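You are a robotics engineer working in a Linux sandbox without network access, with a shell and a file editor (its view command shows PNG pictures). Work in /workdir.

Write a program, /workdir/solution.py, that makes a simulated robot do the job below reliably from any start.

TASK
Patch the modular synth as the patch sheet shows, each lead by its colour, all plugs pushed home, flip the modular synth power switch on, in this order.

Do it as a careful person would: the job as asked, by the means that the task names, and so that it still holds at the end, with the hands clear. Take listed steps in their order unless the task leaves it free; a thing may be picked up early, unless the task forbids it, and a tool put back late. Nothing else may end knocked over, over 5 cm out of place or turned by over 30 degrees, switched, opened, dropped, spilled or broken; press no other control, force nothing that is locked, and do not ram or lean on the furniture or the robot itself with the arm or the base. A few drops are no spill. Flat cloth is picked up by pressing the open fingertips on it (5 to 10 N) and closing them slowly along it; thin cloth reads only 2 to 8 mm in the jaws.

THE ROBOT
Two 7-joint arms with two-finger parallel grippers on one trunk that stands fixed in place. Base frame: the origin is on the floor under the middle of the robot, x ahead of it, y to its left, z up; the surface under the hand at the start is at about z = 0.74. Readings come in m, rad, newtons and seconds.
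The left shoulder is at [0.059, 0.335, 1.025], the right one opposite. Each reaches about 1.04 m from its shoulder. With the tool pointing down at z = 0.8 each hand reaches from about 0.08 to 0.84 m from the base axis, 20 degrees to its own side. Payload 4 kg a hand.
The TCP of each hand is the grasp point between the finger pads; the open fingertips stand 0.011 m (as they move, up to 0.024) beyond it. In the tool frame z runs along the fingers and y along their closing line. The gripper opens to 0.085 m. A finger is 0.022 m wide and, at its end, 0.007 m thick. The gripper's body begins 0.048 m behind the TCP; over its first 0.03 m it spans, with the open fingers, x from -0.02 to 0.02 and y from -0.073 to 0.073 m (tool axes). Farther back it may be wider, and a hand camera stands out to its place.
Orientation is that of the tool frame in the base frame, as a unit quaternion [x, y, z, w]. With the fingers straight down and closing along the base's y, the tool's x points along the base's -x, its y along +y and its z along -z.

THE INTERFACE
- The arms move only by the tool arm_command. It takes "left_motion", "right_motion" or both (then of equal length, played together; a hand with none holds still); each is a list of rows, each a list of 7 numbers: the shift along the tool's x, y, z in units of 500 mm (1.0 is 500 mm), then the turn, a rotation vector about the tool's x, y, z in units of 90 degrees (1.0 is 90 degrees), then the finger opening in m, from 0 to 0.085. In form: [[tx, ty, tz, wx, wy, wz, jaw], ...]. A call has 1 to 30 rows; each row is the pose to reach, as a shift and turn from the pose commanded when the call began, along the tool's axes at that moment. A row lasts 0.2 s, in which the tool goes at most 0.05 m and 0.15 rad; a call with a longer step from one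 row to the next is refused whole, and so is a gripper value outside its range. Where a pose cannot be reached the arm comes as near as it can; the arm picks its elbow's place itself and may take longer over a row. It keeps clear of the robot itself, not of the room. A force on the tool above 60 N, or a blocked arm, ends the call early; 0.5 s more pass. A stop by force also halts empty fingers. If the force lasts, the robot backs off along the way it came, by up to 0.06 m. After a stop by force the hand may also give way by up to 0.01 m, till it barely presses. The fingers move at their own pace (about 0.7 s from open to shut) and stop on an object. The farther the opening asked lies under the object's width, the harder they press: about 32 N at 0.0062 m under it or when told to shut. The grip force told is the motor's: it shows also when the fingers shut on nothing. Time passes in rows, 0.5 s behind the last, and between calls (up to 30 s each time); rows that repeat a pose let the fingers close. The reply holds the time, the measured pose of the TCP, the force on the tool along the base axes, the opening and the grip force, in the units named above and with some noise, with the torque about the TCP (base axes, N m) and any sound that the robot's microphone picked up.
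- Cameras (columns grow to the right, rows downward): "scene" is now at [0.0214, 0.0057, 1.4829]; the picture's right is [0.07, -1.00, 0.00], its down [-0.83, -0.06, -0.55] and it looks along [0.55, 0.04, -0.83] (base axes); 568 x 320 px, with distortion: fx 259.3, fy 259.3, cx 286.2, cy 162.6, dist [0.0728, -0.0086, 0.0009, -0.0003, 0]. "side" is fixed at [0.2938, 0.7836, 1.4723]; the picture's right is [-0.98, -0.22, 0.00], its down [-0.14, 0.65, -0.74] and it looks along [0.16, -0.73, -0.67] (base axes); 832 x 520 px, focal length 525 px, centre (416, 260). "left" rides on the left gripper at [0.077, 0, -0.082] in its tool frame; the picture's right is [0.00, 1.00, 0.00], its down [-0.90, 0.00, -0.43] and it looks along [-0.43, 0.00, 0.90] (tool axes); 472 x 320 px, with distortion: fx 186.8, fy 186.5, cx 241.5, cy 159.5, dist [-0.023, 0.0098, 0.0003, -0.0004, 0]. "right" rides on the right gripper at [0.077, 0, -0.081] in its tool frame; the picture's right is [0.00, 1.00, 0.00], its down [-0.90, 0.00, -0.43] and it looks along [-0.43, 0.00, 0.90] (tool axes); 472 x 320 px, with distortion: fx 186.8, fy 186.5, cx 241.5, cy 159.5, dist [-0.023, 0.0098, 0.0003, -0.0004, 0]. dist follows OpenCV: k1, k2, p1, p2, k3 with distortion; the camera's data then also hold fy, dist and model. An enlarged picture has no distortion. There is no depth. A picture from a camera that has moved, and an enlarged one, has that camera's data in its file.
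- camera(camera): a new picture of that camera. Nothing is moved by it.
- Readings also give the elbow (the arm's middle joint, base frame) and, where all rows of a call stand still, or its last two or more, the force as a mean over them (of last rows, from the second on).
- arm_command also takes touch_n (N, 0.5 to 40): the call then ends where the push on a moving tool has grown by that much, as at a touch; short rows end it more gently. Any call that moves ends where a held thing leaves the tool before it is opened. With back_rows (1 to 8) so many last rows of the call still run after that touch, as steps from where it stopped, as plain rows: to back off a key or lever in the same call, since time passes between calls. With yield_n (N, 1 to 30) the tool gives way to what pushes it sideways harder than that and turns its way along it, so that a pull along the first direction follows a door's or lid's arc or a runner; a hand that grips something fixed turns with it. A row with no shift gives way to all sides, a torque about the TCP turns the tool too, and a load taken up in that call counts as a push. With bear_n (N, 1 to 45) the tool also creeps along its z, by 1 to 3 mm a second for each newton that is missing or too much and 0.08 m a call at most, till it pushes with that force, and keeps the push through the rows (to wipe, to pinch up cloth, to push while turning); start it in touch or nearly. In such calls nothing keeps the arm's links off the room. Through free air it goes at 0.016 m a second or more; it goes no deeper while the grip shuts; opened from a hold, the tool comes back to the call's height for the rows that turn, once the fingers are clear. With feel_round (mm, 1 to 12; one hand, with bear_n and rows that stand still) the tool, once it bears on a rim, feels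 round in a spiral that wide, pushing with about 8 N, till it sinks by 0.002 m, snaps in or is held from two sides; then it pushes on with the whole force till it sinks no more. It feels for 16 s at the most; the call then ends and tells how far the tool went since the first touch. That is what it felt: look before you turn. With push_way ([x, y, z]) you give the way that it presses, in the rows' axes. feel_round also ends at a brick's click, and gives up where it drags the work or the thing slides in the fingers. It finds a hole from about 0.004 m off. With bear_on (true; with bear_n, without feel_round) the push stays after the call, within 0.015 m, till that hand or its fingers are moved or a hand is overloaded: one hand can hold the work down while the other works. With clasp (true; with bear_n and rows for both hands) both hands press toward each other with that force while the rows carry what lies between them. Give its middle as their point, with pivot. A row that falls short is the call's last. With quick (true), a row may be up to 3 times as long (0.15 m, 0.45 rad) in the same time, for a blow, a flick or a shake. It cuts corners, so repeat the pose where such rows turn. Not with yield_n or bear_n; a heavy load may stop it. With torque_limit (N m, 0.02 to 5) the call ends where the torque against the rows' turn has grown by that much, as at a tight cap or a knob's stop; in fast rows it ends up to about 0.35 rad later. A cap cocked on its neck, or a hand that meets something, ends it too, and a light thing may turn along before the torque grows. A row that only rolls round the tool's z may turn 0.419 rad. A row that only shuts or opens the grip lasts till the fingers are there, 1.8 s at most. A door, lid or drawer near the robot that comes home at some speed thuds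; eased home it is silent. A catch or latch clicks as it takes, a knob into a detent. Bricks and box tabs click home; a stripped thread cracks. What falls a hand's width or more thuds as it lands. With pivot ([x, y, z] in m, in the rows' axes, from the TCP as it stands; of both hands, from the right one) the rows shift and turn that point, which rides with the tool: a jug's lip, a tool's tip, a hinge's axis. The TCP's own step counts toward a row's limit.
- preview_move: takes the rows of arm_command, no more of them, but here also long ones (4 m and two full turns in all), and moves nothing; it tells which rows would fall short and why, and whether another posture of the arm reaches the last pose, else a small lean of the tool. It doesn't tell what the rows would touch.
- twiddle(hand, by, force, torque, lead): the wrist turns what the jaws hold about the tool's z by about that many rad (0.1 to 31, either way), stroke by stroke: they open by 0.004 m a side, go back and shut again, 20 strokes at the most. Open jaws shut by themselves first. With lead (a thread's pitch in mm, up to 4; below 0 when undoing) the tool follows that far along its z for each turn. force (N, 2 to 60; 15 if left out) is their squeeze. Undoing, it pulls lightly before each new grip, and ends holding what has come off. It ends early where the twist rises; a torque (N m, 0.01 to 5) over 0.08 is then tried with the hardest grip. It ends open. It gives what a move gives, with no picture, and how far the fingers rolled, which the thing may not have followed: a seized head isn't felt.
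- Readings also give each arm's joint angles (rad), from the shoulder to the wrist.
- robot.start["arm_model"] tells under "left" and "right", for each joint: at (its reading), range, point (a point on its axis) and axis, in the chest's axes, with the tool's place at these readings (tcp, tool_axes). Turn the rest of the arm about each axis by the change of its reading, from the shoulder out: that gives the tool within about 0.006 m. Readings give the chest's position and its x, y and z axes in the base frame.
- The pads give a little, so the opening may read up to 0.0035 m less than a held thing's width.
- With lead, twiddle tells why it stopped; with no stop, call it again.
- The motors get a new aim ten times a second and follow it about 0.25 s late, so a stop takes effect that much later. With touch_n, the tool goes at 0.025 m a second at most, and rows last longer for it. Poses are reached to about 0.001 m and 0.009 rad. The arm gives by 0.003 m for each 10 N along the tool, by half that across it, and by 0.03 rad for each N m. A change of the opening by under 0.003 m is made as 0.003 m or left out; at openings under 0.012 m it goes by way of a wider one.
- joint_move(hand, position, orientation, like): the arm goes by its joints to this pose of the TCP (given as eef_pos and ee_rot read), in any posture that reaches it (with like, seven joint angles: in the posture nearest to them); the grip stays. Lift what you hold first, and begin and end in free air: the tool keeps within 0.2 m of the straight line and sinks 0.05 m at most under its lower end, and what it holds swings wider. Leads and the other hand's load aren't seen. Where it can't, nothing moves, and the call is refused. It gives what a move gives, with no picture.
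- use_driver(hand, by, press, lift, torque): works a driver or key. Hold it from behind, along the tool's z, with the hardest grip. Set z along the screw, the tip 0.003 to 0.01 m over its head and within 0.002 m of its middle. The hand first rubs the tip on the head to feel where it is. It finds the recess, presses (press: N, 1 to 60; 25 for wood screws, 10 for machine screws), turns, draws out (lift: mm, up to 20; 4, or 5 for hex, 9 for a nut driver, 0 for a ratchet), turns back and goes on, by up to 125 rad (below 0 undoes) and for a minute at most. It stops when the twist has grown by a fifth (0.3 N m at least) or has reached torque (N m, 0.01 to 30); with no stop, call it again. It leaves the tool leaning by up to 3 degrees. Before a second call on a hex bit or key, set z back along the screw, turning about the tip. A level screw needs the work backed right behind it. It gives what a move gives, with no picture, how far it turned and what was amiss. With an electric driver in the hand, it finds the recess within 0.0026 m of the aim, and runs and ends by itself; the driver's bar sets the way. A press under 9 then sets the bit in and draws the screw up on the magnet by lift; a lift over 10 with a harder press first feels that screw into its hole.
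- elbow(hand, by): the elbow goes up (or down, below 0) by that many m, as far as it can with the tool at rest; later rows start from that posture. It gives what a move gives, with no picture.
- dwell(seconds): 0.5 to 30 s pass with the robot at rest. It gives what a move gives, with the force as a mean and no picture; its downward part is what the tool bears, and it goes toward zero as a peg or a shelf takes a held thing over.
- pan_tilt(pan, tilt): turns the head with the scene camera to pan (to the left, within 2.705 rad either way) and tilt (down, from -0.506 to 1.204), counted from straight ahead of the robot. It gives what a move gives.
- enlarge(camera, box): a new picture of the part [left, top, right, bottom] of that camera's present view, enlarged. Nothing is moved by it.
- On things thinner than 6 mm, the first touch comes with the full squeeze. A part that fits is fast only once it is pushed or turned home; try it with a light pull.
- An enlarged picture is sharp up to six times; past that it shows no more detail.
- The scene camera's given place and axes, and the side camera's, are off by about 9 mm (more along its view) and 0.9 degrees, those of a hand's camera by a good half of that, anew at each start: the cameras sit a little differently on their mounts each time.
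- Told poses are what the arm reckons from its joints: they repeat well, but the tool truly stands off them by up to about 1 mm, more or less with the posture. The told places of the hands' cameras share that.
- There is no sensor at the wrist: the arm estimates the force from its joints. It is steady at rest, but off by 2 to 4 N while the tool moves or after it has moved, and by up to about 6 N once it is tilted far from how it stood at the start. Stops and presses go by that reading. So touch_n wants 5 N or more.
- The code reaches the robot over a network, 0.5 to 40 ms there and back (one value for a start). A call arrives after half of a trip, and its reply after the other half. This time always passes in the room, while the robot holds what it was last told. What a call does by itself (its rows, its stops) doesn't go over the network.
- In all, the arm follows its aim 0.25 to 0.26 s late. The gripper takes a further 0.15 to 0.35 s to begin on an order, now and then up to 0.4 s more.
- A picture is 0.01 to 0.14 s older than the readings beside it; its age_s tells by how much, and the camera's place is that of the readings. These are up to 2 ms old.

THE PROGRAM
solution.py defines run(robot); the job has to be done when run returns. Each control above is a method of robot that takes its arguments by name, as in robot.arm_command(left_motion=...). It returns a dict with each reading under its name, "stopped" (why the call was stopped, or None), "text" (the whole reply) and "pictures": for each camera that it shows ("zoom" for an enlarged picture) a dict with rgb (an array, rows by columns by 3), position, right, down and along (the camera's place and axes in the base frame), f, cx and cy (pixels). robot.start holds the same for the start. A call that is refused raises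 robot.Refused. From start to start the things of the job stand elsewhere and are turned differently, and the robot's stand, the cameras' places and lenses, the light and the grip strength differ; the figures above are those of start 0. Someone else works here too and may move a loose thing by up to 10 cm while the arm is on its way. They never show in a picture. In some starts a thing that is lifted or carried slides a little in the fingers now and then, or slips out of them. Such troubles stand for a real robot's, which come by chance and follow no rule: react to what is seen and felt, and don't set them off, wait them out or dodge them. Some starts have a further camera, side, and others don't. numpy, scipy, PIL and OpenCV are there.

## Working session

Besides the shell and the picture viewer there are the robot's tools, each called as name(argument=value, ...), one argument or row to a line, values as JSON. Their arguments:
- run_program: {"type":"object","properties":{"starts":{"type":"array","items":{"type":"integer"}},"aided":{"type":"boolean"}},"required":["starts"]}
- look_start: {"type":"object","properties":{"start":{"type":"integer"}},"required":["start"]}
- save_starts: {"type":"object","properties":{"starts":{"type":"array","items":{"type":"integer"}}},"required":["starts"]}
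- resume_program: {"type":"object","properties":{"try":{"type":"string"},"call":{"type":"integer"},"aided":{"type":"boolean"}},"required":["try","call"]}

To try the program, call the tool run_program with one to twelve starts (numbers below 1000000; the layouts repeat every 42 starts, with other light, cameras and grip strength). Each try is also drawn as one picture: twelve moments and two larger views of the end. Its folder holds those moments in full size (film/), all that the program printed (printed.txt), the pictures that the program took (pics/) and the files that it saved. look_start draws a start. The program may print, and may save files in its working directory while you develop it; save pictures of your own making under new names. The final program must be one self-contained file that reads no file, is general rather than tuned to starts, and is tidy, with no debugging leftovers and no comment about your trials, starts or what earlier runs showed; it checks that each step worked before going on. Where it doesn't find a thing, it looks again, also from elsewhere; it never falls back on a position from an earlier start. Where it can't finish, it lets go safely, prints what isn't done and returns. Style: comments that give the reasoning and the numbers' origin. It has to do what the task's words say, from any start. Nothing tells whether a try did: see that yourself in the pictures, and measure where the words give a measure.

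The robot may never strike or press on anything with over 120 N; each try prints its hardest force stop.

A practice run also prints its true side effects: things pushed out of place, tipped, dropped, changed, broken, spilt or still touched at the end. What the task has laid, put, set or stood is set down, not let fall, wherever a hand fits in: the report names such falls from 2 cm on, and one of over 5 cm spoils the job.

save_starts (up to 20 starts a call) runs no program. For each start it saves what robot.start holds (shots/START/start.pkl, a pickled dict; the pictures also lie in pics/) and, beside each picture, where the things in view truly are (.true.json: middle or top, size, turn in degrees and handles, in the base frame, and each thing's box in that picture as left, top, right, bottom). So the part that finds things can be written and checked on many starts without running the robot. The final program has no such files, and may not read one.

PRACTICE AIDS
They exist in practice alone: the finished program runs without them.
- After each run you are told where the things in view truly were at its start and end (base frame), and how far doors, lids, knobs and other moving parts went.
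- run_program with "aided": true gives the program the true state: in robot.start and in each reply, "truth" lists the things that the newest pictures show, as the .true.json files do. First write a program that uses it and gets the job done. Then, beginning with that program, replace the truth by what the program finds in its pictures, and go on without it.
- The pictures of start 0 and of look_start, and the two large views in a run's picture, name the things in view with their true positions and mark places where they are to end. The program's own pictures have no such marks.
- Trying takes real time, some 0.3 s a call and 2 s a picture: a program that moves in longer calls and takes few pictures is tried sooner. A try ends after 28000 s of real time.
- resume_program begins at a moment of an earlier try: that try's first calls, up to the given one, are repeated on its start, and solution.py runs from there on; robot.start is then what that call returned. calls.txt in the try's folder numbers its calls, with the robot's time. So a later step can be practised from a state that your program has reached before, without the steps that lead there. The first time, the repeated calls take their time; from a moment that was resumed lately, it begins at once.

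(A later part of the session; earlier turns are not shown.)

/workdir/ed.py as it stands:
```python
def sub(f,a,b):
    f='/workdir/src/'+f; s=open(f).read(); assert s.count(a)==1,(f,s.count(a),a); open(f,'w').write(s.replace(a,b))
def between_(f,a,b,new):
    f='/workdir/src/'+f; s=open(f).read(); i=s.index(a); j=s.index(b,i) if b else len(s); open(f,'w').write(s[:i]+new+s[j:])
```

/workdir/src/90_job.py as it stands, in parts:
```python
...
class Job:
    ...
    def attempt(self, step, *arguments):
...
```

```bash
cd /workdir && cat src/80_lead.py
```

```text
# ---------------------------------------------------------------- one lead

HOVER = PIN + 0.016     # height of a plug's foot over the jack before it is lined up; its grip may be 12 mm out
HANG = 0.4              # of the held plug over the panel, so that the other one dangles above the plugged leads
PICK_GRIPS = ((40, False), (65, False), (90, False), (90, True), (65, True))    # degrees to the plug, flipped
Hold = namedtuple("Hold", "hand plug grip ahead skew jaw")


class Lead:
    """Brings one lead into its two jacks. One hand lifts it by a plug, the other catches the plug that then
    dangles, and each plugs its end in: a plug let go over the panel would land where no hand can take it."""

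    def __init__(self, job, colour, jacks):
        self.job, self.eyes, self.room, self.colour = job, job.eyes, job.room, colour
        self.jacks = dict(zip(job.hands.values(), sorted(jacks)))   # the left hand serves the left jack
        self.sight = Sight(job, colour)
        self.mounts = self.eyes.mounts

    def heading(self, hand, degrees):
        """A level direction, so many degrees from straight onto the panel, coming from the hand's own side."""
        return level(self.room.panel.yaw - hand.side * np.radians(degrees))

    def jack(self, hand):
        return self.room.panel.jack(self.jacks[hand])

    def close_on(self, hand, grip):
        """The body is 11 mm across its flats and 12 mm across its corners; more means another lead's cable too."""
        hand.grip(0)
        log("gap", hand.gap, hand.read("finger_force"))
        if not 0.0095 < hand.gap < 0.0135:
            raise Trouble("the fingers missed the plug")
        hand.held = grip

    # -- taking it up

    def hang_poses(self, hand, grip, degrees, start, farthest=0.6):
        """Up from start till the lead hangs free, then across to over its jacks, as far as the arms reach at that
        height. The tool leans 30 degrees, so the cable leaves the plug towards the other hand and hangs there."""
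        ahead, lean = self.heading(hand, degrees), np.arccos(grip.axis[2]) - np.radians(30)
        over = np.mean([self.jack(each) for each in self.jacks], 0) - 0.06 * ahead
        poses = []
        for (x, y, _), limit in ((start, farthest), (over, 0.53)):
            foot = np.array([np.clip(x, 0.36, limit), np.clip(y, -0.45, 0.45), self.room.panel.origin[2] + HANG])
            plug = Plug(foot, -np.cos(lean) * UP - np.sin(lean) * ahead)
            poses.append(pose_for(plug, grip, np.cos(lean) * ahead - np.sin(lean) * UP))
        return poses

    def hangs(self, hand, grip, start, and_insert):
        """Options (cost, poses) to hold the lead up; with and_insert they go on to the jack."""
        onward = self.insertions(hand, grip)[:2] if and_insert else [(0, [])]
        return [(cost + abs(degrees - 55) / 30 + 8 * (0.67 - farthest), self.hang_poses(hand, grip, degrees, start, farthest) + poses)
                for degrees in (55, 75, 35, 15) for farthest in (0.67, 0.6, 0.53) if farthest == 0.67 or farthest < start[0]
                for cost, poses, *_ in onward]

    def holds(self, hand, plug, awkward, grips=PICK_GRIPS):
        """Options (cost, poses, Hold) to get the fingers round a loose plug. Next to the case only the steeper grips fit.
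        Awkward holds stand askew, which reaches further, or come at a raised plug from the side."""
        raised = plug.at(-BODY / 2)[2] > self.room.table + 0.009
        down = frame(plug.axis, -UP)[:, 0]
        ways = [(0, down, 0)]
        if awkward:
            ways += [(2 + 5 * abs(skew), down, skew) for skew in (-0.55, -0.3, 0.3, 0.55)]
            ways += [(abs(roll), turns(plug.axis, roll) @ down, 0) for roll in np.radians(np.r_[-150:0:30, 30:181:30]) if raised]
            ways += [(6, turns(plug.axis, roll) @ down, 0) for roll in (-0.3, 0.3) if not raised]
        options = []
        for (degrees, flipped), (cost, ahead, skew) in itertools.product(grips, ways):
            grip, jaw = grip_of(np.radians(degrees), PLUG_RADIUS - 0.001, flipped), JAW_NARROW + 0.022 * abs(skew)
            pose = pose_for(plug, grip, ahead, skew)
            room = hand_room(self.room, [shifted(pose, 0.005 * raised * UP)], jaw)[0]       # fingertips may touch the panel
            come = [shifted(pose, -0.09 * ahead), shifted(pose, 0.005 * raised * UP)]
            if room > 0.002 and pose.R[2, 2] < -0.3 and hand.plan(come, alone_from=0):
                cost += flipped + 100 * max(0, 0.012 - room) + 4 * max(0, -hand.side * plug.foot[1])
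                options.append((cost, come, Hold(hand, plug, grip, ahead, skew, jaw)))
        return options

    def pick_options(self, hand, plug, crowding, awkward):
        """The grip that also inserts is best; the others come at the price of a second catch."""
        return [(cost + 25 * crowding + more + 5 * (not and_insert), come + [shifted(come[1], 0.06 * UP)] + onward, hold)
                for cost, come, hold in self.holds(hand, plug, awkward)
                for and_insert in {bool(self.insertions(hand, hold.grip)), False}
                for more, onward in self.hangs(hand, hold.grip, plug.foot, and_insert)]

    def choose_pick(self):
        """(first posture, Hold). Awkward ways are looked into only where the plain ones come dear or have failed."""
        found = self.sight.find_loose()
        for awkward in (self.job.troubles > 1, True):
            plans = [hand.best_plan([option for crowding, plug in found for option in self.pick_options(hand, plug, crowding, awkward)],
                                    alone_from=0) for hand in self.jacks]
            cost, postures, option = min(filter(None, plans), key=lambda plan: plan[0], default=(np.inf, None, None))
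            if awkward or cost < 15:
                break
        if not option:
            raise Trouble("no hand can get at the lead")
        log("pick", option[2].hand.name, cost, *option[2][1:])
        return postures[0], option[2]

    def take(self, posture, hold):
        """From the posture over the plug, down onto it by the hand's own camera, till the fingertips touch."""
        hand, plug, grip, ahead, skew, jaw = hold
        hand.grip(jaw)
        hand.fly(posture)
        for height in (0.03, 0.012):
            plug = self.sight.look_again(hand, plug)
            pose = pose_for(plug, grip, ahead, skew)
            hand.slide(shifted(pose, -height * ahead))
        hand.nudge(0.017 * ahead, touch_n=5)
        log("touch", hand.pose.p - pose.p, bool(self.job.reading["stopped"]), hand.force)
        hand.nudge(-0.0015 * ahead)     # closing, the fingertips move forward by about 1 mm
        self.close_on(hand, grip)

    def pick(self):
        posture, hold = self.choose_pick()
        self.job.park(hold.hand.other)
        if self.colour in Snag(self.job).colours:
            self.job.troubles += 2
            self.job.free_leads()
            raise Trouble("the lead was caught under the sheet's stand")
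        self.take(posture, hold)
        hold.hand.nudge(0.06 * UP, step=0.015)

    def hang(self, hand):
        start = hand.held.to_room(hand.pose).foot
        rise = [shifted(hand.pose, 0.1 * UP)] if abs(self.room.panel.local(start)[1]) < 0.1 and start[2] < self.room.table + 0.15 else []
        for and_insert in (True, False):
            planned = hand.best_plan([(cost, rise + poses) for cost, poses in self.hangs(hand, hand.held, start, and_insert)],
                                     2, from_here=True, alone_from=len(rise) + 3)
            if planned:
                return hand.trace(planned[1][:steps_through([hand.pose] + planned[2][1])[1][len(rise) + 2] + 1])
        raise Trouble("the lead cannot be held up")

    def catch(self, hand):
        holder = hand.other
        self.job.call("dwell", seconds=3.5)     # the swing dies in about 5 s
        self.sight.check_grip(holder)
        near = holder.held.to_room(holder.pose).at(-BODY) + 0.055 * unit(holder.pose.R[:, 2] * [1, 1, 0]) - 0.26 * UP
        plug = self.sight.dangling(["scene", holder.name, hand.name], near, (0.09, 0.09, 0.06), 0.004)
        if not plug:
            raise Trouble("the dangling plug is not to be seen")
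        log("dangles", plug.at(-BODY / 2) - near)
        # If the holder's own grip is no good for the jack, this hand will have to hold the lead up in its turn.
        onward = self.insertions(hand, FREE_GRIP)[:4] if self.can_insert(holder) else self.hangs(hand, FREE_GRIP, plug.foot, True)
        options = []
        for degrees, (cost, poses, *_) in itertools.product((75, 55, 95, 30), onward + [(10, [])]):
            ahead = self.heading(hand, degrees)
            pose = pose_for(plug, FREE_GRIP, ahead)
            options.append((cost + abs(degrees - 75) / 30, [shifted(pose, -0.07 * pose.R[:, 2]), pose, *poses], ahead))
        planned = hand.best_plan(options, alone_from=2)
        if not planned:
            raise Trouble("the dangling plug cannot be reached")
        ahead = planned[2][2]
        log("catch", hand.name, planned[0], ahead)
        self.room.dangling = plug.at(PIN)
        try:
            hand.fly(planned[1][0])
        finally:
            self.room.dangling = None
        hand.grip(0.036)
        pose = pose_for(self.sight.settled(["scene", hand.name], plug), FREE_GRIP, ahead)
        hand.slide(shifted(pose, -0.04 * pose.R[:, 2]))
        hand.slide(pose, step=0.015)
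        self.close_on(hand, FREE_GRIP)

    def let_dangle(self, hand):
        """The hands trade heights, and this one lets its plug go where it will hang, to catch it anew."""
        holder = hand.other
        start = holder.held.to_room(holder.pose).foot
        for and_insert in (True, False):
            for _, poses in self.job.ranked(self.hangs(holder, holder.held, start, and_insert))[:8]:
                if not holder.plan(poses, from_here=True, alone_from=0):
                    continue
                rise = holder.plan(poses[:2], from_here=True, alone_from=0)[1]
                for aside, drop in ((0.1, 0.17), (0.14, 0.13), (0.16, 0.08)):
                    low = poses[1].p - aside * self.heading(hand, 90) + 0.03 * self.heading(hand, 0) - drop * UP
                    step_back = shifted(hand.pose, -0.06 * self.heading(hand, 90))
                    sink = hand.plan([step_back, Pose(low, hand.pose.R)], from_here=True, alone_from=0)
                    if sink and self.move_in_turns((holder, hand), (rise, sink[1])):
                        log("let dangle", hand.name, aside)
                        return self.let_go(hand, 0.05)
        raise Trouble("the hands cannot trade heights")

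    def move_in_turns(self, hands, courses):
        turns = in_turns(hands, courses)
        for hand, postures in turns or []:
            hand.trace(postures)
        return bool(turns)

    def let_go(self, hand, jaw=JAW_NARROW):
        hand.held = None
        hand.grip(jaw)
        hand.nudge(-0.07 * hand.aim.R[:, 2], step=0.02)

    # -- bringing it to the jacks

    def stances(self, hand, grip, height):
        """(cost, pose, heading) with a plug so held at that height over the hand's jack, the clearest first."""
        jack, stances = self.jacks[hand], []
        others = [self.room.panel.jack(other) for other in self.room.plugged if other != jack]
        for degrees in range(-30, 121, 15):
            ahead = self.heading(hand, degrees)
            pose = pose_for(Plug(self.jack(hand) + height * UP, -UP), grip, ahead)
            if hand_room(self.room, [pose], 2 * PLUG_RADIUS, jack)[0] < 0.002 or not len(hand.chain.postures(pose)):
                continue
            # A plugged lead stands up from its plug for some 90 mm before it bends over.
            middles, radii = hand_outline(pose.p[None], pose.R[None], JAW_NARROW)
            cables = [(post_distance(middles, other, 0.11, 0.003) - radii).min() for other in others]
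            stances.append((abs(degrees - 60) / 45 + sum(60 * max(0, 0.025 - room) for room in cables), pose, ahead))
        return sorted(stances, key=lambda stance: stance[0])

    def insertions(self, hand, grip):
        """Options (cost, poses, heading) to bring the held plug down over its jack, and in till it stands by itself."""
        if not 15 < np.degrees(np.arctan2(grip.axis[0], grip.axis[2])) < 55:
            return []
        return [(cost, [shifted(pose, 0.14 * UP - 0.02 * ahead), shifted(pose, (HOVER - 0.006) * UP), pose], ahead)
                for cost, pose, ahead in self.stances(hand, grip, 0.006)]

    def can_insert(self, hand):
        """Not if the plug has slid so far that the pads have only its pin or cable."""
        return hand.gap > 0.009 and bool(hand.best_plan(self.insertions(hand, hand.held), 1, from_here=True, alone_from=0))

    def watch_posts(self, hand, worker_ahead):
        """Options (cost, poses) for the hand to look across the other's work, low, from in front of the case."""
        panel = self.room.panel
        jack = self.jack(hand.other)
        target, u = jack + 0.02 * UP, panel.local(jack)[0]
        options = []
        for aside, v, w, degrees in itertools.product((0.1, 0.13, 0.16), (-0.105, -0.135), (0.09, 0.125), (90, 70)):
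            ahead = self.heading(hand, degrees)
            pose = Pose(panel.place([u - hand.side * aside, v, w]), attitude(np.arctan2(ahead[1], ahead[0]), GRIP_ANGLE))
            lens = self.eyes.lens(hand.name, pose)
            sight, lines = unit((target - lens.p) * [1, 1, 0]), np.linspace(lens.p, target + [[-0.02], [0], [0.02]] * UP, 40, axis=1)[:, 8:]
            behind_plugs = sum(post_distance(lines[1], panel.jack(other), 0.06, 0.007).min() < 0.004 for other in self.room.plugged)
            middles, radii = hand_outline(pose.p[None], pose.R[None], JAW_NARROW)
            behind_fingers = (apart(lines, np.zeros(32), middles[0], radii) < 0.005).sum()
            # Two lines of sight tell most at right angles; a little more to the plug's front, the worker's fingers hide less.
            cost = 3 * behind_plugs + 1.5 * behind_fingers + 4 * (sight @ worker_ahead + 0.35) ** 2 + 10 * norm(target - lens.p) + 10 * w
            if len(hand.chain.postures(pose)):
                options.append((cost, [shifted(pose, (0.19 - w) * UP), pose]))
        return options

    def bring_both(self):
        """One plug to over its jack, the other hand to where it can watch. Gives the first hand."""
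        for hand in sorted(self.jacks, key=lambda hand: self.jacks[hand][1]):
            for cost, poses, ahead in self.job.ranked(self.insertions(hand, hand.held))[:5]:
                if not hand.plan(poses, from_here=True, alone_from=0):
                    continue
                course = hand.plan(poses[:2], from_here=True, alone_from=0)[1]
                for _, post in self.job.ranked(self.watch_posts(hand.other, ahead))[:12]:
                    watch = hand.other.plan(post, from_here=True, alone_from=0)
                    if watch and self.move_in_turns((hand, hand.other), (course, watch[1])):
                        log("bring", hand.name, cost, ahead, self.room.panel.local(post[-1].p))
                        return hand
        raise Trouble("the hands cannot bring the lead to its jacks")

    def bring_second(self, hand):
        _, _, (_, poses, ahead) = hand.best_plan(self.insertions(hand, hand.held), from_here=True, alone_from=0)
        course = hand.plan(poses[:2], from_here=True, alone_from=0)[1]
        watcher, outlines = hand.other, arm_outline(hand.chain, course, hand.gap)

        def makes_way(post):
            middles, radii = hand_outline(post.p[None], post.R[None], JAW_NARROW)
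            return apart(*outlines, middles[0], radii).min() > 0.012

        posts = [(cost, post[1:]) for cost, post in self.watch_posts(watcher, ahead) if makes_way(post[1])]
        watch = watcher.best_plan(posts, from_here=True)
        log("second", hand.name, ahead, watch and self.room.panel.local(watch[2][1][-1].p))
        if watch:
            watcher.trace(watch[1])
        if not watch or hand.room_round(course).min() < 0:
            self.job.withdraw(watcher)
            self.job.park(watcher)
        hand.trace(course)

    # -- plugging it in

    def measure(self, hand):
        """Whether the hands' cameras show the held plug plainly, and that plug counted from its jack."""
        plain = self.sight.in_hand(hand, self.job.hands, self.mounts)
        plug = hand.held.to_room(hand.pose)
        return plain, Plug(plug.foot - self.jack(hand), plug.axis)

    def line_up(self, hand):
        """The pin upright and 5 mm over the jack. A jack takes a pin that is 1.8 mm off, and a last correction
        of under 3 mm comes true to well within that. If other views of the plug have not helped, feel has to do."""
        for turn in range(4):
            plain, plug = self.measure(hand)
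            log("align", plain, plug.at(PIN) * 1e3, plug.axis)
            if not (plain or turn or self.job.troubles > 2):
                raise Trouble("the held plug is not plain to see")
            if not hand.correct(pose_for(Plug(self.jack(hand) + (PIN + 0.005) * UP, -UP), hand.held, hand.pose.R[:, 2])):
                hand.nudge(0.015 * UP)
                raise Trouble("the hand is hindered over the jack")
            if norm(plug.at(PIN)[:2]) + BODY * norm(plug.axis[:2]) < 0.003:
                return

    def entered(self, hand):
        """The height of the plug's foot if its pin is 3 mm or more down the hole, not on the nut or tipped over; else None."""
        plug = self.measure(hand)[1]
        log("height", plug.foot * 1e3, plug.axis)
        return plug.foot[2] if plug.foot[2] < PIN - 0.003 and norm(plug.foot[:2]) < 0.004 and norm(plug.axis[:2]) < 0.14 else None

    def insert(self, hand):
        """The jack's spring is heard to snap behind the pin's tip when the plug is home."""
        jack, snaps = self.jacks[hand], self.job.heard["snap"]
        self.mounts = self.job.survey.register()
        self.line_up(hand)
        hand.nudge(-0.011 * UP, touch_n=7)      # the first 6 mm of the jack take about 3 N
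        height = self.entered(hand)
        if height is None:
            hand.slide(hand.aim, rest=4, bear_n=12, feel_round=5, push_way=(-UP @ hand.aim.R).tolist())
            log("felt", self.job.reading["stopped"])
            height = self.entered(hand)
        home = self.job.heard["snap"] > snaps
        if height is None and not home:
            hand.nudge(0.02 * UP)
            raise Trouble("the pin does not find the jack")
        self.room.plugged[jack] = self.colour
        # From about 21 N the plug slides in the pads, and the hand sinks further than it: keep that off the panel.
        spare = hand_room(self.room, [hand.pose], hand.gap, jack)[0] - 0.001
        if home or hand.drive(-UP, min(height + 0.004, spare), 26, "snap"):
            self.job.home.add(jack)
        self.let_go(hand)

    def reach_for(self, hand, grip, height):
        """The open fingers round the plug that stands in the hand's jack."""
        options = []
        for cost, pose, _ in self.stances(hand, grip, height):
            back = shifted(pose, -0.07 * pose.R[:, 2])
            options.append((cost + 2 * norm(turn_of(hand.pose.R.T @ pose.R)), [shifted(back, 0.11 * UP), back, pose]))
        planned = hand.best_plan([(cost, poses[1:]) for cost, poses in options if norm(poses[1].p - hand.pose.p) < 0.08],
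                                 1, from_here=True, skip=self.jacks[hand])
        hand.grip(JAW_NARROW)
        if planned:
            hand.slide(planned[2][1][0])
        else:
            self.job.withdraw(hand)
            planned = hand.best_plan(options, skip=self.jacks[hand])
            if not planned:
                raise Trouble("the plug in the jack cannot be reached")
            hand.fly(planned[1][0])
            hand.trace(planned[1][:steps_through(planned[2][1])[1][1] + 1])
        hand.slide(planned[2][1][-1], step=0.015)

    def height(self, hand):
        """Of the plug that stands in the hand's jack; None if it is not there."""
        views = self.eyes.zooms(Plug(self.jack(hand), -UP).surroundings(0.04))
        for view in views:
            view.remount(self.mounts[view.camera])
        heights = self.sight.standing(views, self.jacks[hand])
        return np.median(heights) if heights else None

    def press_home(self, hand):
        """Where friction alone would not carry the push, the pads bear on the plug's shoulder. No plug takes over 45 N."""
        jack = self.jacks[hand]
        if hand.held is not None:
            self.let_go(hand)
        height = self.height(hand)
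        if height is None:
            del self.room.plugged[jack]
            return
        self.reach_for(hand, SHOULDER_GRIP, max(height, 0) + 0.002)     # a measured height may be 2 mm short
        hand.grip(0)
        log("shoulder", hand.gap)
        snapped = hand.gap > EMPTY and hand.drive(-UP, max(height, 0) + 0.009, 48, "snap")
        self.let_go(hand)
        if not snapped:
            height = self.height(hand)
            if height is None or height > 0.002:
                raise Trouble("the plug does not go home")
        self.job.home.add(jack)

    def unplug(self, hand):
        """The other plug is lost or badly held: begin anew from this one, whose place is known."""
        jack = self.jacks[hand]
        self.reach_for(hand, FREE_GRIP, 0)
        self.close_on(hand, FREE_GRIP)
        if not hand.drive(UP, 0.012, 40, "pop"):
            self.let_go(hand)
            raise Trouble("the plug does not come out")
        self.job.pulled += 1
        self.job.home.remove(jack)
        del self.room.plugged[jack]
        hand.nudge(0.03 * UP, step=0.01)

    def lay_down(self):
        """Giving up: a lead that is in the air is laid along the front of the synth, not let fall."""
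        holding = sorted((hand for hand in self.jacks if hand.held is not None), key=lambda hand: hand.pose.p[2])
        for hand in holding:
            if hand is holding[-1] and not any(jack in self.room.plugged for jack in self.jacks.values()):
                self.job.park(hand.other)
                options = []
                for aside, degrees in itertools.product((0.25, 0.15, 0.32), (90, 60, 120, -90)):
                    foot = self.room.panel.place([0.05 - hand.side * aside, -0.14, 0.012 - PANEL_HEIGHT])
                    pose = pose_for(Plug(foot, -self.heading(hand, degrees)), hand.held, -UP)
                    options.append((len(options), [shifted(pose, 0.25 * UP), pose]))
                planned = hand.best_plan(options, 1, from_here=True)
                if planned:
                    hand.trace(planned[1])
            self.let_go(hand)
            self.job.withdraw(hand)

    # -- the whole

    def step(self):
        holding = [hand for hand in self.jacks if hand.held is not None]
        to_go = [hand for hand, jack in self.jacks.items() if jack not in self.room.plugged]
        proud = [hand for hand, jack in self.jacks.items() if hand not in to_go and jack not in self.job.home]
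        if proud:
            self.press_home(proud[0])
        elif len(to_go) == 1:
            hand = to_go[0]
            if hand.held is None or not self.can_insert(hand):
                return self.unplug(hand.other)
            self.bring_second(hand)
            checkpoint(self.job, "insert2")  #DEV
            self.insert(hand)
        elif not holding:
            self.pick()
        elif len(holding) == 1:
            self.hang(holding[0])
            checkpoint(self.job, "hung")  #DEV
            self.catch(holding[0].other)
        else:
            for hand in holding:
                self.sight.check_grip(hand)
                if not self.can_insert(hand):
                    return self.let_dangle(hand)
            self.job.survey.follow_synth()
            first = self.bring_both()
            checkpoint(self.job, "insert1")  #DEV
            self.insert(first)

    def patch(self):
        """Each step goes by what the hands hold and what is plugged, so after a trouble it just goes on from there."""
        self.job.troubles = 0
        for _ in range(40):     # a lead takes four steps if all goes well
            if self.job.home.issuperset(self.jacks.values()) or self.job.troubles > TRIES:
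                break
            checkpoint(self.job, self.colour)  #DEV
            if not self.job.attempt(self.step):
                self.job.troubles += 1
                self.job.attempt(self.job.collect_hands)
        self.job.attempt(self.lay_down)
        for hand in self.jacks:
            self.job.attempt(self.job.withdraw, hand)
```

```bash
cd /workdir && python - <<'E'
from ed import *
sub('80_lead.py' if False else '80_lead.py','''        for hand in self.jacks:
            self.job.attempt(self.job.withdraw, hand)
''','''        for hand in self.jacks:
            if hand.held is not None:
                self.job.attempt(self.let_go, hand)
            self.job.attempt(self.job.withdraw, hand)
''')
E
./build.sh && tail -8 src/80_lead.py
```

```text
                self.job.attempt(self.job.collect_hands)
        self.job.attempt(self.lay_down)
        for hand in self.jacks:
            if hand.held is not None:
                self.job.attempt(self.let_go, hand)
            self.job.attempt(self.job.withdraw, hand)
```

run_program(
  starts=[127,128,130,131,132,133,142,153],
)

```text
start 127: the program ran to its end; ended at 953 s after 791 calls; force stops 0; side effects: none; picture: runs/038_start127/film.png
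truly, at the start (base frame, m): yellow patch lead middle [0.34, 0.358, 0.743]; yellow plug middle [0.337, 0.532, 0.746], turned -4.0 degrees; yellow plug middle [0.343, 0.184, 0.746], turned -4.0 degrees; blue patch lead middle [0.386, -0.17, 0.743]; blue plug middle [0.354, 0.0, 0.746], turned 3.0 degrees; blue plug middle [0.408, -0.341, 0.746], turned -1.0 degrees; green patch lead middle [0.379, 0.353, 0.743]; green plug middle [0.378, 0.527, 0.746], turned -4.0 degrees; green plug middle [0.38, 0.179, 0.746], turned -3.0 degrees; red patch lead middle [0.363, -0.083, 0.744]; red plug middle [0.379, 0.089, 0.746], turned -4.0 degrees; red plug middle [0.346, -0.256, 0.746], turned -13.0 degrees; purple patch lead middle [0.724, 0.263, 0.743]; purple plug middle [0.694, 0.434, 0.746], turned 6.0 degrees; purple plug middle [0.754, 0.091, 0.746], turned 6.0 degrees; orange patch lead middle [0.625, -0.181, 0.743]
truly, at the end (base frame, m): yellow patch lead middle [0.474, 0.281, 0.906]; yellow plug middle [0.458, 0.26, 0.81], turned 107.0 degrees; yellow plug middle [0.459, 0.318, 0.811], turned 118.0 degrees; blue patch lead middle [0.556, 0.242, 0.876]; blue plug middle [0.493, 0.259, 0.81], turned -98.0 degrees; blue plug middle [0.527, 0.201, 0.81], turned 177.0 degrees; green patch lead middle [0.566, 0.192, 0.88]; green plug middle [0.528, 0.259, 0.811], turned -55.0 degrees; green plug middle [0.527, 0.143, 0.81], turned -84.0 degrees; red patch lead middle [0.504, 0.164, 0.889]; red plug middle [0.457, 0.202, 0.811], turned -89.0 degrees; red plug middle [0.491, 0.085, 0.811], turned -120.0 degrees; purple patch lead middle [0.545, 0.122, 0.891]; purple plug middle [0.526, 0.085, 0.811], turned 178.0 degrees; purple plug middle [0.492, 0.143, 0.812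], turned 151.0 degrees; orange patch lead middle [0.482, 0.086, 0.905]

start 128: the program ran to its end; ended at 990 s after 814 calls; force stops 0; side effects: none; picture: runs/038_start128/film.png
truly, at the start (base frame, m): yellow patch lead middle [0.294, 0.137, 0.743]; yellow plug middle [0.294, 0.311, 0.746], turned -5.0 degrees; yellow plug middle [0.294, -0.037, 0.746], turned -5.0 degrees; blue patch lead middle [0.32, -0.39, 0.743]; blue plug middle [0.259, -0.228, 0.746], turned 16.0 degrees; blue plug middle [0.371, -0.555, 0.746], turned 7.0 degrees; green patch lead middle [0.339, 0.114, 0.743]; green plug middle [0.347, 0.288, 0.746], turned -7.0 degrees; green plug middle [0.329, -0.06, 0.746], turned -7.0 degrees; red patch lead middle [0.32, -0.32, 0.744]; red plug middle [0.321, -0.146, 0.746], turned -25.0 degrees; red plug middle [0.321, -0.493, 0.746], turned -69.0 degrees; purple patch lead middle [0.583, 0.127, 0.743]; purple plug middle [0.576, 0.301, 0.746], turned -1.0 degrees; purple plug middle [0.591, -0.047, 0.746], turned -2.0 degrees; orange patch lead middle [0.623, -0.343, 0.743]
truly, at the end (base frame, m): yellow patch lead middle [0.4, 0.001, 0.905]; yellow plug middle [0.391, 0.05, 0.811], turned -72.0 degrees; yellow plug middle [0.394, -0.008, 0.81], turned -138.0 degrees; blue patch lead middle [0.475, -0.029, 0.899]; blue plug middle [0.429, -0.006, 0.81], turned -98.0 degrees; blue plug middle [0.467, -0.062, 0.811], turned -124.0 degrees; green patch lead middle [0.489, -0.07, 0.899]; green plug middle [0.464, -0.004, 0.81], turned -55.0 degrees; green plug middle [0.47, -0.12, 0.81], turned -65.0 degrees; red patch lead middle [0.435, -0.106, 0.899]; red plug middle [0.397, -0.066, 0.81], turned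 -54.0 degrees; red plug middle [0.438, -0.18, 0.81], turned -116.0 degrees; purple patch lead middle [0.467, -0.172, 0.9]; purple plug middle [0.435, -0.122, 0.81], turned -29.0 degrees; purple plug middle [0.473, -0.178, 0.811], turned -67.0 degrees; orange patch lead middle [0.437, -0.176, 0.903]

start 130: the program ran to its end; ended at 939 s after 784 calls; force stops 0; side effects: none; picture: runs/038_start130/film.png
truly, at the start (base frame, m): yellow patch lead middle [0.294, 0.26, 0.743]; yellow plug middle [0.285, 0.434, 0.746], turned -2.0 degrees; yellow plug middle [0.303, 0.086, 0.746], turned -2.0 degrees; blue patch lead middle [0.302, -0.182, 0.743]; blue plug middle [0.301, -0.008, 0.746], turned -4.0 degrees; blue plug middle [0.303, -0.356, 0.746], turned -4.0 degrees; green patch lead middle [0.336, 0.288, 0.743]; green plug middle [0.33, 0.462, 0.746], turned -2.0 degrees; green plug middle [0.342, 0.114, 0.746], turned -2.0 degrees; red patch lead middle [0.332, -0.157, 0.743]; red plug middle [0.332, 0.017, 0.746], turned -4.0 degrees; red plug middle [0.332, -0.331, 0.746], turned -3.0 degrees; purple patch lead middle [0.668, 0.21, 0.743]; purple plug middle [0.65, 0.383, 0.746], turned 5.0 degrees; purple plug middle [0.662, 0.036, 0.746], turned -14.0 degrees; orange patch lead middle [0.686, -0.06, 0.743]
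truly, at the end (base frame, m): yellow patch lead middle [0.426, 0.199, 0.902]; yellow plug middle [0.412, 0.252, 0.812], turned -62.0 degrees; yellow plug middle [0.41, 0.194, 0.81], turned -159.0 degrees; blue patch lead middle [0.507, 0.172, 0.876]; blue plug middle [0.445, 0.193, 0.811], turned -107.0 degrees; blue plug middle [0.478, 0.133, 0.811], turned 176.0 degrees; green patch lead middle [0.516, 0.124, 0.881]; green plug middle [0.48, 0.192, 0.81], turned -56.0 degrees; green plug middle [0.476, 0.075, 0.81], turned -88.0 degrees; red patch lead middle [0.45, 0.096, 0.893]; red plug middle [0.408, 0.136, 0.811], turned -99.0 degrees; red plug middle [0.439, 0.019, 0.812], turned -121.0 degrees; purple patch lead middle [0.484, 0.038, 0.9]; purple plug middle [0.474, 0.017, 0.812], turned 170.0 degrees; purple plug middle [0.441, 0.077, 0.81], turned 118.0 degrees; orange patch lead middle [0.429, 0.027, 0.904]

start 131: the program ran to its end; ended at 1061 s after 869 calls; force stops 0; side effects: none; picture: runs/038_start131/film.png
truly, at the start (base frame, m): yellow patch lead middle [0.384, 0.304, 0.743]; yellow plug middle [0.378, 0.478, 0.746], turned -3.0 degrees; yellow plug middle [0.389, 0.13, 0.746], turned -3.0 degrees; blue patch lead middle [0.389, -0.22, 0.743]; blue plug middle [0.393, -0.046, 0.746], turned -6.0 degrees; blue plug middle [0.385, -0.394, 0.746], turned -5.0 degrees; green patch lead middle [0.446, 0.276, 0.743]; green plug middle [0.446, 0.45, 0.746], turned -5.0 degrees; green plug middle [0.445, 0.102, 0.746], turned -4.0 degrees; red patch lead middle [0.446, -0.171, 0.743]; red plug middle [0.448, 0.003, 0.746], turned -5.0 degrees; red plug middle [0.444, -0.345, 0.746], turned -4.0 degrees; purple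 patch lead middle [0.692, 0.287, 0.743]; purple plug middle [0.692, 0.461, 0.746], turned -3.0 degrees; purple plug middle [0.693, 0.113, 0.746], turned -93.0 degrees; orange patch lead middle [0.755, -0.074, 0.743]
truly, at the end (base frame, m): yellow patch lead middle [0.534, 0.209, 0.905]; yellow plug middle [0.514, 0.188, 0.81], turned 101.0 degrees; yellow plug middle [0.515, 0.246, 0.81], turned 119.0 degrees; blue patch lead middle [0.611, 0.171, 0.875]; blue plug middle [0.549, 0.187, 0.81], turned -97.0 degrees; blue plug middle [0.583, 0.128, 0.811], turned 177.0 degrees; green patch lead middle [0.622, 0.121, 0.879]; green plug middle [0.584, 0.187, 0.811], turned -55.0 degrees; green plug middle [0.582, 0.07, 0.811], turned -83.0 degrees; red patch lead middle [0.549, 0.089, 0.898]; red plug middle [0.513, 0.13, 0.811], turned -66.0 degrees; red plug middle [0.547, 0.013, 0.81], turned -121.0 degrees; purple patch lead middle [0.596, 0.044, 0.899]; purple plug middle [0.547, 0.071, 0.81], turned -30.0 degrees; purple plug middle [0.582, 0.013, 0.811], turned -71.0 degrees; orange patch lead middle [0.546, 0.021, 0.903]

start 132: the program ran to its end; ended at 947 s after 782 calls; force stops 0; side effects: none; picture: runs/038_start132/film.png
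truly, at the start (base frame, m): yellow patch lead middle [0.34, 0.195, 0.743]; yellow plug middle [0.345, 0.369, 0.746], turned -6.0 degrees; yellow plug middle [0.335, 0.021, 0.746], turned -6.0 degrees; blue patch lead middle [0.33, -0.216, 0.743]; blue plug middle [0.33, -0.042, 0.746], turned -4.0 degrees; blue plug middle [0.33, -0.39, 0.746], turned -4.0 degrees; green patch lead middle [0.381, 0.18, 0.743]; green plug middle [0.383, 0.354, 0.746], turned -5.0 degrees; green plug middle [0.378, 0.006, 0.746], turned -4.0 degrees; red patch lead middle [0.393, -0.323, 0.743]; red plug middle [0.372, -0.151, 0.746], turned 3.0 degrees; red plug middle [0.415, -0.496, 0.746], turned 4.0 degrees; purple patch lead middle [0.721, 0.092, 0.743]; purple plug middle [0.716, 0.266, 0.746], turned -2.0 degrees; purple plug middle [0.727, -0.082, 0.746], turned -2.0 degrees; orange patch lead middle [0.676, -0.246, 0.743]
truly, at the end (base frame, m): yellow patch lead middle [0.466, 0.089, 0.908]; yellow plug middle [0.455, 0.067, 0.811], turned 102.0 degrees; yellow plug middle [0.452, 0.125, 0.812], turned 121.0 degrees; blue patch lead middle [0.553, 0.054, 0.878]; blue plug middle [0.49, 0.069, 0.81], turned -97.0 degrees; blue plug middle [0.528, 0.012, 0.812], turned -180.0 degrees; green patch lead middle [0.567, 0.006, 0.881]; green plug middle [0.525, 0.071, 0.812], turned -51.0 degrees; green plug middle [0.531, -0.045, 0.81], turned -83.0 degrees; red patch lead middle [0.492, -0.032, 0.9]; red plug middle [0.458, 0.009, 0.81], turned -80.0 degrees; red plug middle [0.499, -0.105, 0.81], turned -116.0 degrees; purple patch lead middle [0.548, -0.072, 0.896]; purple plug middle [0.534, -0.103, 0.811], turned -167.0 degrees; purple plug middle [0.495, -0.047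, 0.812], turned 152.0 degrees; orange patch lead middle [0.501, -0.098, 0.901]

start 133: the program ran to its end; ended at 983 s after 803 calls; force stops 0; side effects: none; picture: runs/038_start133/film.png
truly, at the start (base frame, m): yellow patch lead middle [0.345, 0.203, 0.743]; yellow plug middle [0.336, 0.377, 0.746], turned -2.0 degrees; yellow plug middle [0.353, 0.029, 0.746], turned -2.0 degrees; blue patch lead middle [0.386, -0.282, 0.743]; blue plug middle [0.345, -0.113, 0.746], turned 9.0 degrees; blue plug middle [0.425, -0.452, 0.746], turned 10.0 degrees; green patch lead middle [0.377, 0.153, 0.743]; green plug middle [0.371, 0.328, 0.746], turned -3.0 degrees; green plug middle [0.381, -0.02, 0.746], turned -2.0 degrees; red patch lead middle [0.392, -0.275, 0.744]; red plug middle [0.403, -0.102, 0.746], turned -4.0 degrees; red plug middle [0.375, -0.448, 0.746], turned -11.0 degrees; purple patch lead middle [0.652, 0.157, 0.743]; purple plug middle [0.653, 0.33, 0.746], turned -4.0 degrees; purple plug middle [0.652, -0.018, 0.746], turned -4.0 degrees; orange patch lead middle [0.584, -0.309, 0.743]
truly, at the end (base frame, m): yellow patch lead middle [0.473, 0.127, 0.902]; yellow plug middle [0.456, 0.177, 0.812], turned -59.0 degrees; yellow plug middle [0.457, 0.119, 0.811], turned -151.0 degrees; blue patch lead middle [0.554, 0.107, 0.875]; blue plug middle [0.492, 0.12, 0.81], turned -95.0 degrees; blue plug middle [0.528, 0.062, 0.811], turned -180.0 degrees; green patch lead middle [0.567, 0.055, 0.88]; green plug middle [0.527, 0.12, 0.81], turned -52.0 degrees; green plug middle [0.529, 0.004, 0.81], turned -86.0 degrees; red patch lead middle [0.494, 0.021, 0.899]; red plug middle [0.458, 0.061, 0.811], turned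 -66.0 degrees; red plug middle [0.495, -0.054, 0.81], turned -120.0 degrees; purple patch lead middle [0.529, -0.031, 0.905]; purple plug middle [0.493, 0.004, 0.812], turned -30.0 degrees; purple plug middle [0.53, -0.054, 0.811], turned -72.0 degrees; orange patch lead middle [0.495, -0.046, 0.901]

start 142: the program ran to its end; ended at 1024 s after 832 calls; force stops 0; side effects: none; picture: runs/038_start142/film.png
truly, at the start (base frame, m): yellow patch lead middle [0.287, 0.134, 0.743]; yellow plug middle [0.293, 0.308, 0.746], turned -6.0 degrees; yellow plug middle [0.282, -0.04, 0.746], turned -6.0 degrees; blue patch lead middle [0.294, -0.33, 0.743]; blue plug middle [0.293, -0.156, 0.746], turned -4.0 degrees; blue plug middle [0.294, -0.504, 0.746], turned -4.0 degrees; green patch lead middle [0.331, 0.12, 0.743]; green plug middle [0.347, 0.294, 0.746], turned -10.0 degrees; green plug middle [0.315, -0.053, 0.746], turned -9.0 degrees; red patch lead middle [0.343, -0.355, 0.743]; red plug middle [0.331, -0.182, 0.746], turned 0.0 degrees; red plug middle [0.355, -0.529, 0.746], turned 1.0 degrees; purple patch lead middle [0.648, 0.042, 0.743]; purple plug middle [0.66, 0.215, 0.746], turned -7.0 degrees; purple plug middle [0.637, -0.132, 0.746], turned -8.0 degrees; orange patch lead middle [0.564, -0.387, 0.743]
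truly, at the end (base frame, m): yellow patch lead middle [0.432, 0.067, 0.903]; yellow plug middle [0.417, 0.116, 0.811], turned -63.0 degrees; yellow plug middle [0.413, 0.058, 0.811], turned -143.0 degrees; blue patch lead middle [0.509, 0.036, 0.872]; blue plug middle [0.447, 0.056, 0.811], turned -123.0 degrees; blue plug middle [0.478, -0.005, 0.811], turned -143.0 degrees; green patch lead middle [0.516, -0.017, 0.879]; green plug middle [0.482, 0.053, 0.811], turned -59.0 degrees; green plug middle [0.474, -0.063, 0.811], turned -76.0 degrees; red patch lead middle [0.436, -0.041, 0.899]; red plug middle [0.408, 0.001, 0.81], turned -28.0 degrees; red plug middle [0.435, -0.118, 0.81], turned -111.0 degrees; purple patch lead middle [0.463, -0.089, 0.907]; purple plug middle [0.439, -0.06, 0.81], turned -79.0 degrees; purple plug middle [0.469, -0.121, 0.81], turned -65.0 degrees; orange patch lead middle [0.42, -0.111, 0.904]

start 153: the program ran to its end; ended at 1021 s after 830 calls; force stops 0; side effects: none; picture: runs/038_start153/film.png
truly, at the start (base frame, m): yellow patch lead middle [0.346, 0.212, 0.743]; yellow plug middle [0.349, 0.386, 0.746], turned -5.0 degrees; yellow plug middle [0.343, 0.038, 0.746], turned -5.0 degrees; blue patch lead middle [0.346, -0.267, 0.743]; blue plug middle [0.329, -0.094, 0.746], turned 1.0 degrees; blue plug middle [0.362, -0.44, 0.746], turned 1.0 degrees; green patch lead middle [0.386, 0.244, 0.743]; green plug middle [0.394, 0.418, 0.746], turned -7.0 degrees; green plug middle [0.376, 0.071, 0.746], turned -7.0 degrees; red patch lead middle [0.411, -0.224, 0.743]; red plug middle [0.378, -0.053, 0.746], turned 7.0 degrees; red plug middle [0.444, -0.395, 0.746], turned 8.0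 degrees; purple patch lead middle [0.699, 0.151, 0.743]; purple plug middle [0.723, 0.323, 0.746], turned -11.0 degrees; purple plug middle [0.676, -0.022, 0.746], turned -12.0 degrees; orange patch lead middle [0.628, -0.188, 0.743]
truly, at the end (base frame, m): yellow patch lead middle [0.46, 0.065, 0.902]; yellow plug middle [0.44, 0.115, 0.811], turned -57.0 degrees; yellow plug middle [0.443, 0.057, 0.81], turned -154.0 degrees; blue patch lead middle [0.541, 0.045, 0.877]; blue plug middle [0.478, 0.059, 0.811], turned -95.0 degrees; blue plug middle [0.516, 0.002, 0.81], turned -179.0 degrees; green patch lead middle [0.555, -0.004, 0.881]; green plug middle [0.513, 0.06, 0.81], turned -52.0 degrees; green plug middle [0.519, -0.056, 0.811], turned -79.0 degrees; red patch lead middle [0.479, -0.054, 0.902]; red plug middle [0.446, -0.001, 0.811], turned -85.0 degrees; red plug middle [0.487, -0.115, 0.81], turned -57.0 degrees; purple patch lead middle [0.521, -0.09, 0.905]; purple plug middle [0.484, -0.057, 0.812], turned -27.0 degrees; purple plug middle [0.522, -0.114, 0.811], turned -72.0 degrees; orange patch lead middle [0.479, -0.112, 0.905]
```

```bash
cd /workdir && rm -rf src_v4 && cp -r src src_v4 && for s in 127 128 130 131 132 133 142 153; do python sm.py 038_start$s; done
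```

```text
038_start127
green  89s c48: pickL89s catch |L a0.5 h9.1* F18/5 |R a2.3 h12.0 FELT h4.9* F20/6
blue   197s c143: pickR89s catch |R a5.5 a1.7 h12.6 FELT h5.5* F21/8 |L a2.8 a0.6 h8.6* F13/5
purple 327s c253: pickL89s catch |R a0.7 h9.9* F21/7 |L a1.6 h9.5* F8/4
red    454s c351: pickR89s catch |R a2.8 a0.2 h9.6* F16/6 |L a3.9 a0.2 h9.5* F17/5
pink   572s c453: pickL89s catch |R a0.3 h9.7* F14/5 |L a2.4 h9.3* F12/5
orange 680s c550: pickR89s catch |R a3.4 a0.7 h9.1* F13/5 |L a1.4 h9.6* F25/6
yellow 788s c650: pickL89s catch |L a2.3 a0.9 a1.6 h9.5* F19/5 |R a3.8 a1.1 h9.9* F22/8 HEARD : click F7/3  LAMP ['scene', 'left', 'right'] [np.float32(1.372973), np.f  END True Counter({'snap': 14, 'click': 1})
038_start128
green  67s c41: pickL89s catch |L a0.8 h8.9* F12/5 |R a0.1 h10.0* F20/6
blue   171s c136: pickR89s catch SWAP catch |R a0.6 h9.4* F9/4 |L a1.4 h9.7* F21/6
purple 359s c277: pickL89s catch |R a2.9 a0.4 h9.4* F13/5 |L a2.6 a0.1 h9.4* F15/5
red    470s c377: pickR89s catch |R a0.6 h8.5* F10/4 |L a3.3 a1.0 h9.2* F14/5
pink   588s c478: pickL89s catch |R a1.4 h8.9* F12/4 |L a0.3 h10.4* F20/7
orange 706s c576: pickR89s catch |R a1.0 h9.2* F10/4 |L a3.9 a0.5 h9.7* F24/7
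yellow 824s c678: pickL89s catch |L a1.7 h9.5* F18/5 |R a0.5 h9.2* F16/6 HEARD : click F3/3  LAMP ['scene', 'left', 'right'] [np.float64(1.0851063829787  END True Counter({'snap': 14, 'click': 1})
038_start130
green  78s c44: pickL89s catch |L a1.7 h9.0* F14/5 |R a1.6 h9.7* F17/6
blue   178s c137: pickR89s catch |R a4.6 a0.5 h9.6* F16/6 |L a2.2 h9.1* F16/5
purple 294s c237: pickL89s catch |R a0.4 h9.7* F12/4 |L a1.6 h9.2* F24/6
red    412s c332: pickR89s catch |R a0.9 h9.4* F12/4 |L a2.1 a0.5 h9.5* F14/4
pink   523s c429: pickL89s catch |R a1.6 a0.6 h12.8 FELT h4.3* F18/4 |L a1.9 h9.5* F9/4
orange 641s c531: pickR89s catch |R a1.7 h12.5* FELT h-0.4 |L a0.9 h9.7 F32/7 SHOULDER* F18/4
yellow 788s c648: pickL89s catch |L a8.0 a6.1 a0.5 h8.9* F15/4 |R a1.0 h8.9* F19/7 HEARD : click F3/3  LAMP ['scene', 'left', 'right'] [np.float32(1.1209302), np.  END True Counter({'snap': 14, 'click': 1})
038_start131
green  89s c47: pickL89s catch |L a1.1 h9.3* F19/6 |R a2.1 h12.7 FELT h3.4* F15/4
blue   215s c145: pickR89s catch |R a4.3 a0.4 h9.8* F14/6 |L a1.4 h9.5* F23/6
purple 333s c246: pickL89s catch |R a1.4 h9.9* F20/7 |L a2.5 a0.5 h9.3* F13/5
red    454s c347: pickR89s catch |R a2.1 h9.2* F10/5 |L a1.7 h9.3* F12/5
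pink   570s c444: pickL89s catch SWAP catch |R a2.4 h8.5* F9/4 |L a3.0 a0.9 h10.0* F22/7
orange 710s c569: pickR89s catch SWAP catch SWAP catch |R a7.0 a0.2 h10.0* F22/7 |L a3.1 a0.5 h10.0* F21/6
yellow 898s c734: pickL89s catch |L a1.1 h9.2* F8/4 |R a0.4 h9.4* F21/8 HEARD : click F4/3  LAMP ['scene', 'left', 'right'] [np.float32(1.4739884), np.  END True Counter({'snap': 14, 'click': 1})
038_start132
green  78s c44: pickL89s catch |L a2.0 h9.1* F10/4 |R a2.9 a0.7 h9.8* F21/6
blue   180s c138: pickR89s catch |R a1.5 h9.8* F14/5 |L a2.3 a0.8 h9.3* F15/5
purple 299s c240: pickL89s catch |R a0.7 h11.1 FELT h2.2* F16/2 |L a2.0 h9.5* F17/6
red    424s c335: pickR89s catch |R a0.4 h9.7* F23/6 |L a0.6 h9.6* F14/5
pink   542s c433: pickL89s catch |R a0.8 h9.6* F18/5 |L a1.1 h9.5* F11/5
orange 653s c529: pickR89s catch |R a0.6 h9.2* F24/6 |L a5.4 a0.3 h9.1* F12/5
yellow 770s c631: pickL89s catch |L a7.8 a3.7 a1.8 a0.5 h8.7* F10/4 |R a2.7 a4.0 a0.3 h10.1* F24/7 HEARD : click F6/3  LAMP ['scene', 'left', 'right'] [np.float32(1.5185186), np.  END True Counter({'snap': 14, 'click': 1})
038_start133
green  80s c44: pickL89s catch |L a0.4 h8.9* F15/5 |R a0.1 h9.4* F14/5
blue   186s c136: pickR89s catch |R a1.1 h10.2* F20/6 |L a1.6 h8.7* F17/5
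purple 308s c235: pickL89s catch |R a0.3 h9.1* F12/4 |L a2.0 h9.0* F12/4
red    420s c328: pickR89s catch |R a1.0 h9.7* F10/4 |L a3.3 a0.4 h9.0* F16/5
pink   540s c428: pickL89s catch |R a0.5 h9.7* F23/6 |L a1.9 h10.0* F17/6
orange 658s c529: pickR89s catch |R a1.1 h9.6* F20/6 |L a1.7 h9.4* F21/6
yellow 784s c630: pickL89s !c645f61] the left hand has no clear way pickL89s catch |L a3.8 a6.6 a6.0 a5.4 h13.2 FELT h6.1* F29/6 |R a1.7 h10.0* F23/7 HEARD : click F6/4  LAMP ['scene', 'left', 'right'] [np.float32(1.2634271), np.  END True Counter({'snap': 14, 'click': 1})
038_start142
green  79s c44: pickL89s catch |L a1.2 h9.8* F20/6 |R a0.3 h9.3* F7/4
blue   183s c136: pickL89s catch SWAP catch |R a1.6 a0.2 h11.9 FELT h4.3* F16/4 |L a0.7 h8.9* F16/5
purple 344s c271: pickR89s catch SWAP catch |R a0.1 h8.1* F8/4 |L a1.8 h10.0* F22/7
red    493s c397: pickR89s catch |R a0.6 h9.5* F21/6 |L a1.2 h9.1* F10/4
pink   621s c499: pickL89s catch |R a1.9 h9.1* F10/4 |L a0.6 h8.8* F12/5
orange 742s c597: pickR89s catch |R a0.9 h9.2* F8/4 |L a1.3 h9.2* F10/5
yellow 855s c694: pickL89s catch |L a1.7 h9.8* F23/6 |R a1.8 h9.5* F22/7 HEARD : click F3/3  LAMP ['scene', 'left', 'right'] [np.float32(1.4111111), np.  END True Counter({'snap': 14, 'click': 1})
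038_start153
green  77s c44: pickL89s catch |L a0.7 h9.2* F15/5 |R a1.3 h11.9 FELT h4.1* F22/5
blue   194s c140: pickR89s catch |R a1.0 h9.4* F10/5 |L a0.6 h9.4* F19/5
purple 317s c239: pickL89s catch |R a0.3 h9.6* F12/5 |L a0.7 h9.5* F12/5
red    432s c336: pickR89s catch SWAP catch |R a0.3 h9.2* F11/5 |L a0.9 h9.8* F22/6
pink   580s c461: pickL89s catch |R a0.8 h9.6* F11/5 |L a2.5 a0.6 h9.0* F12/5
orange 695s c562: pickR89s catch SWAP catch |R a0.6 h8.6* F7/4 |L a0.1 h9.2* F14/5
yellow 846s c689: pickL89s catch |L a3.4 a1.5 h9.3* F30/8 |R a1.3 h8.6* F10/5 HEARD : click F-3/3  LAMP ['scene', 'left', 'right'] [np.float32(1.1333333), np.  END True Counter({'snap': 14, 'click': 1})
```

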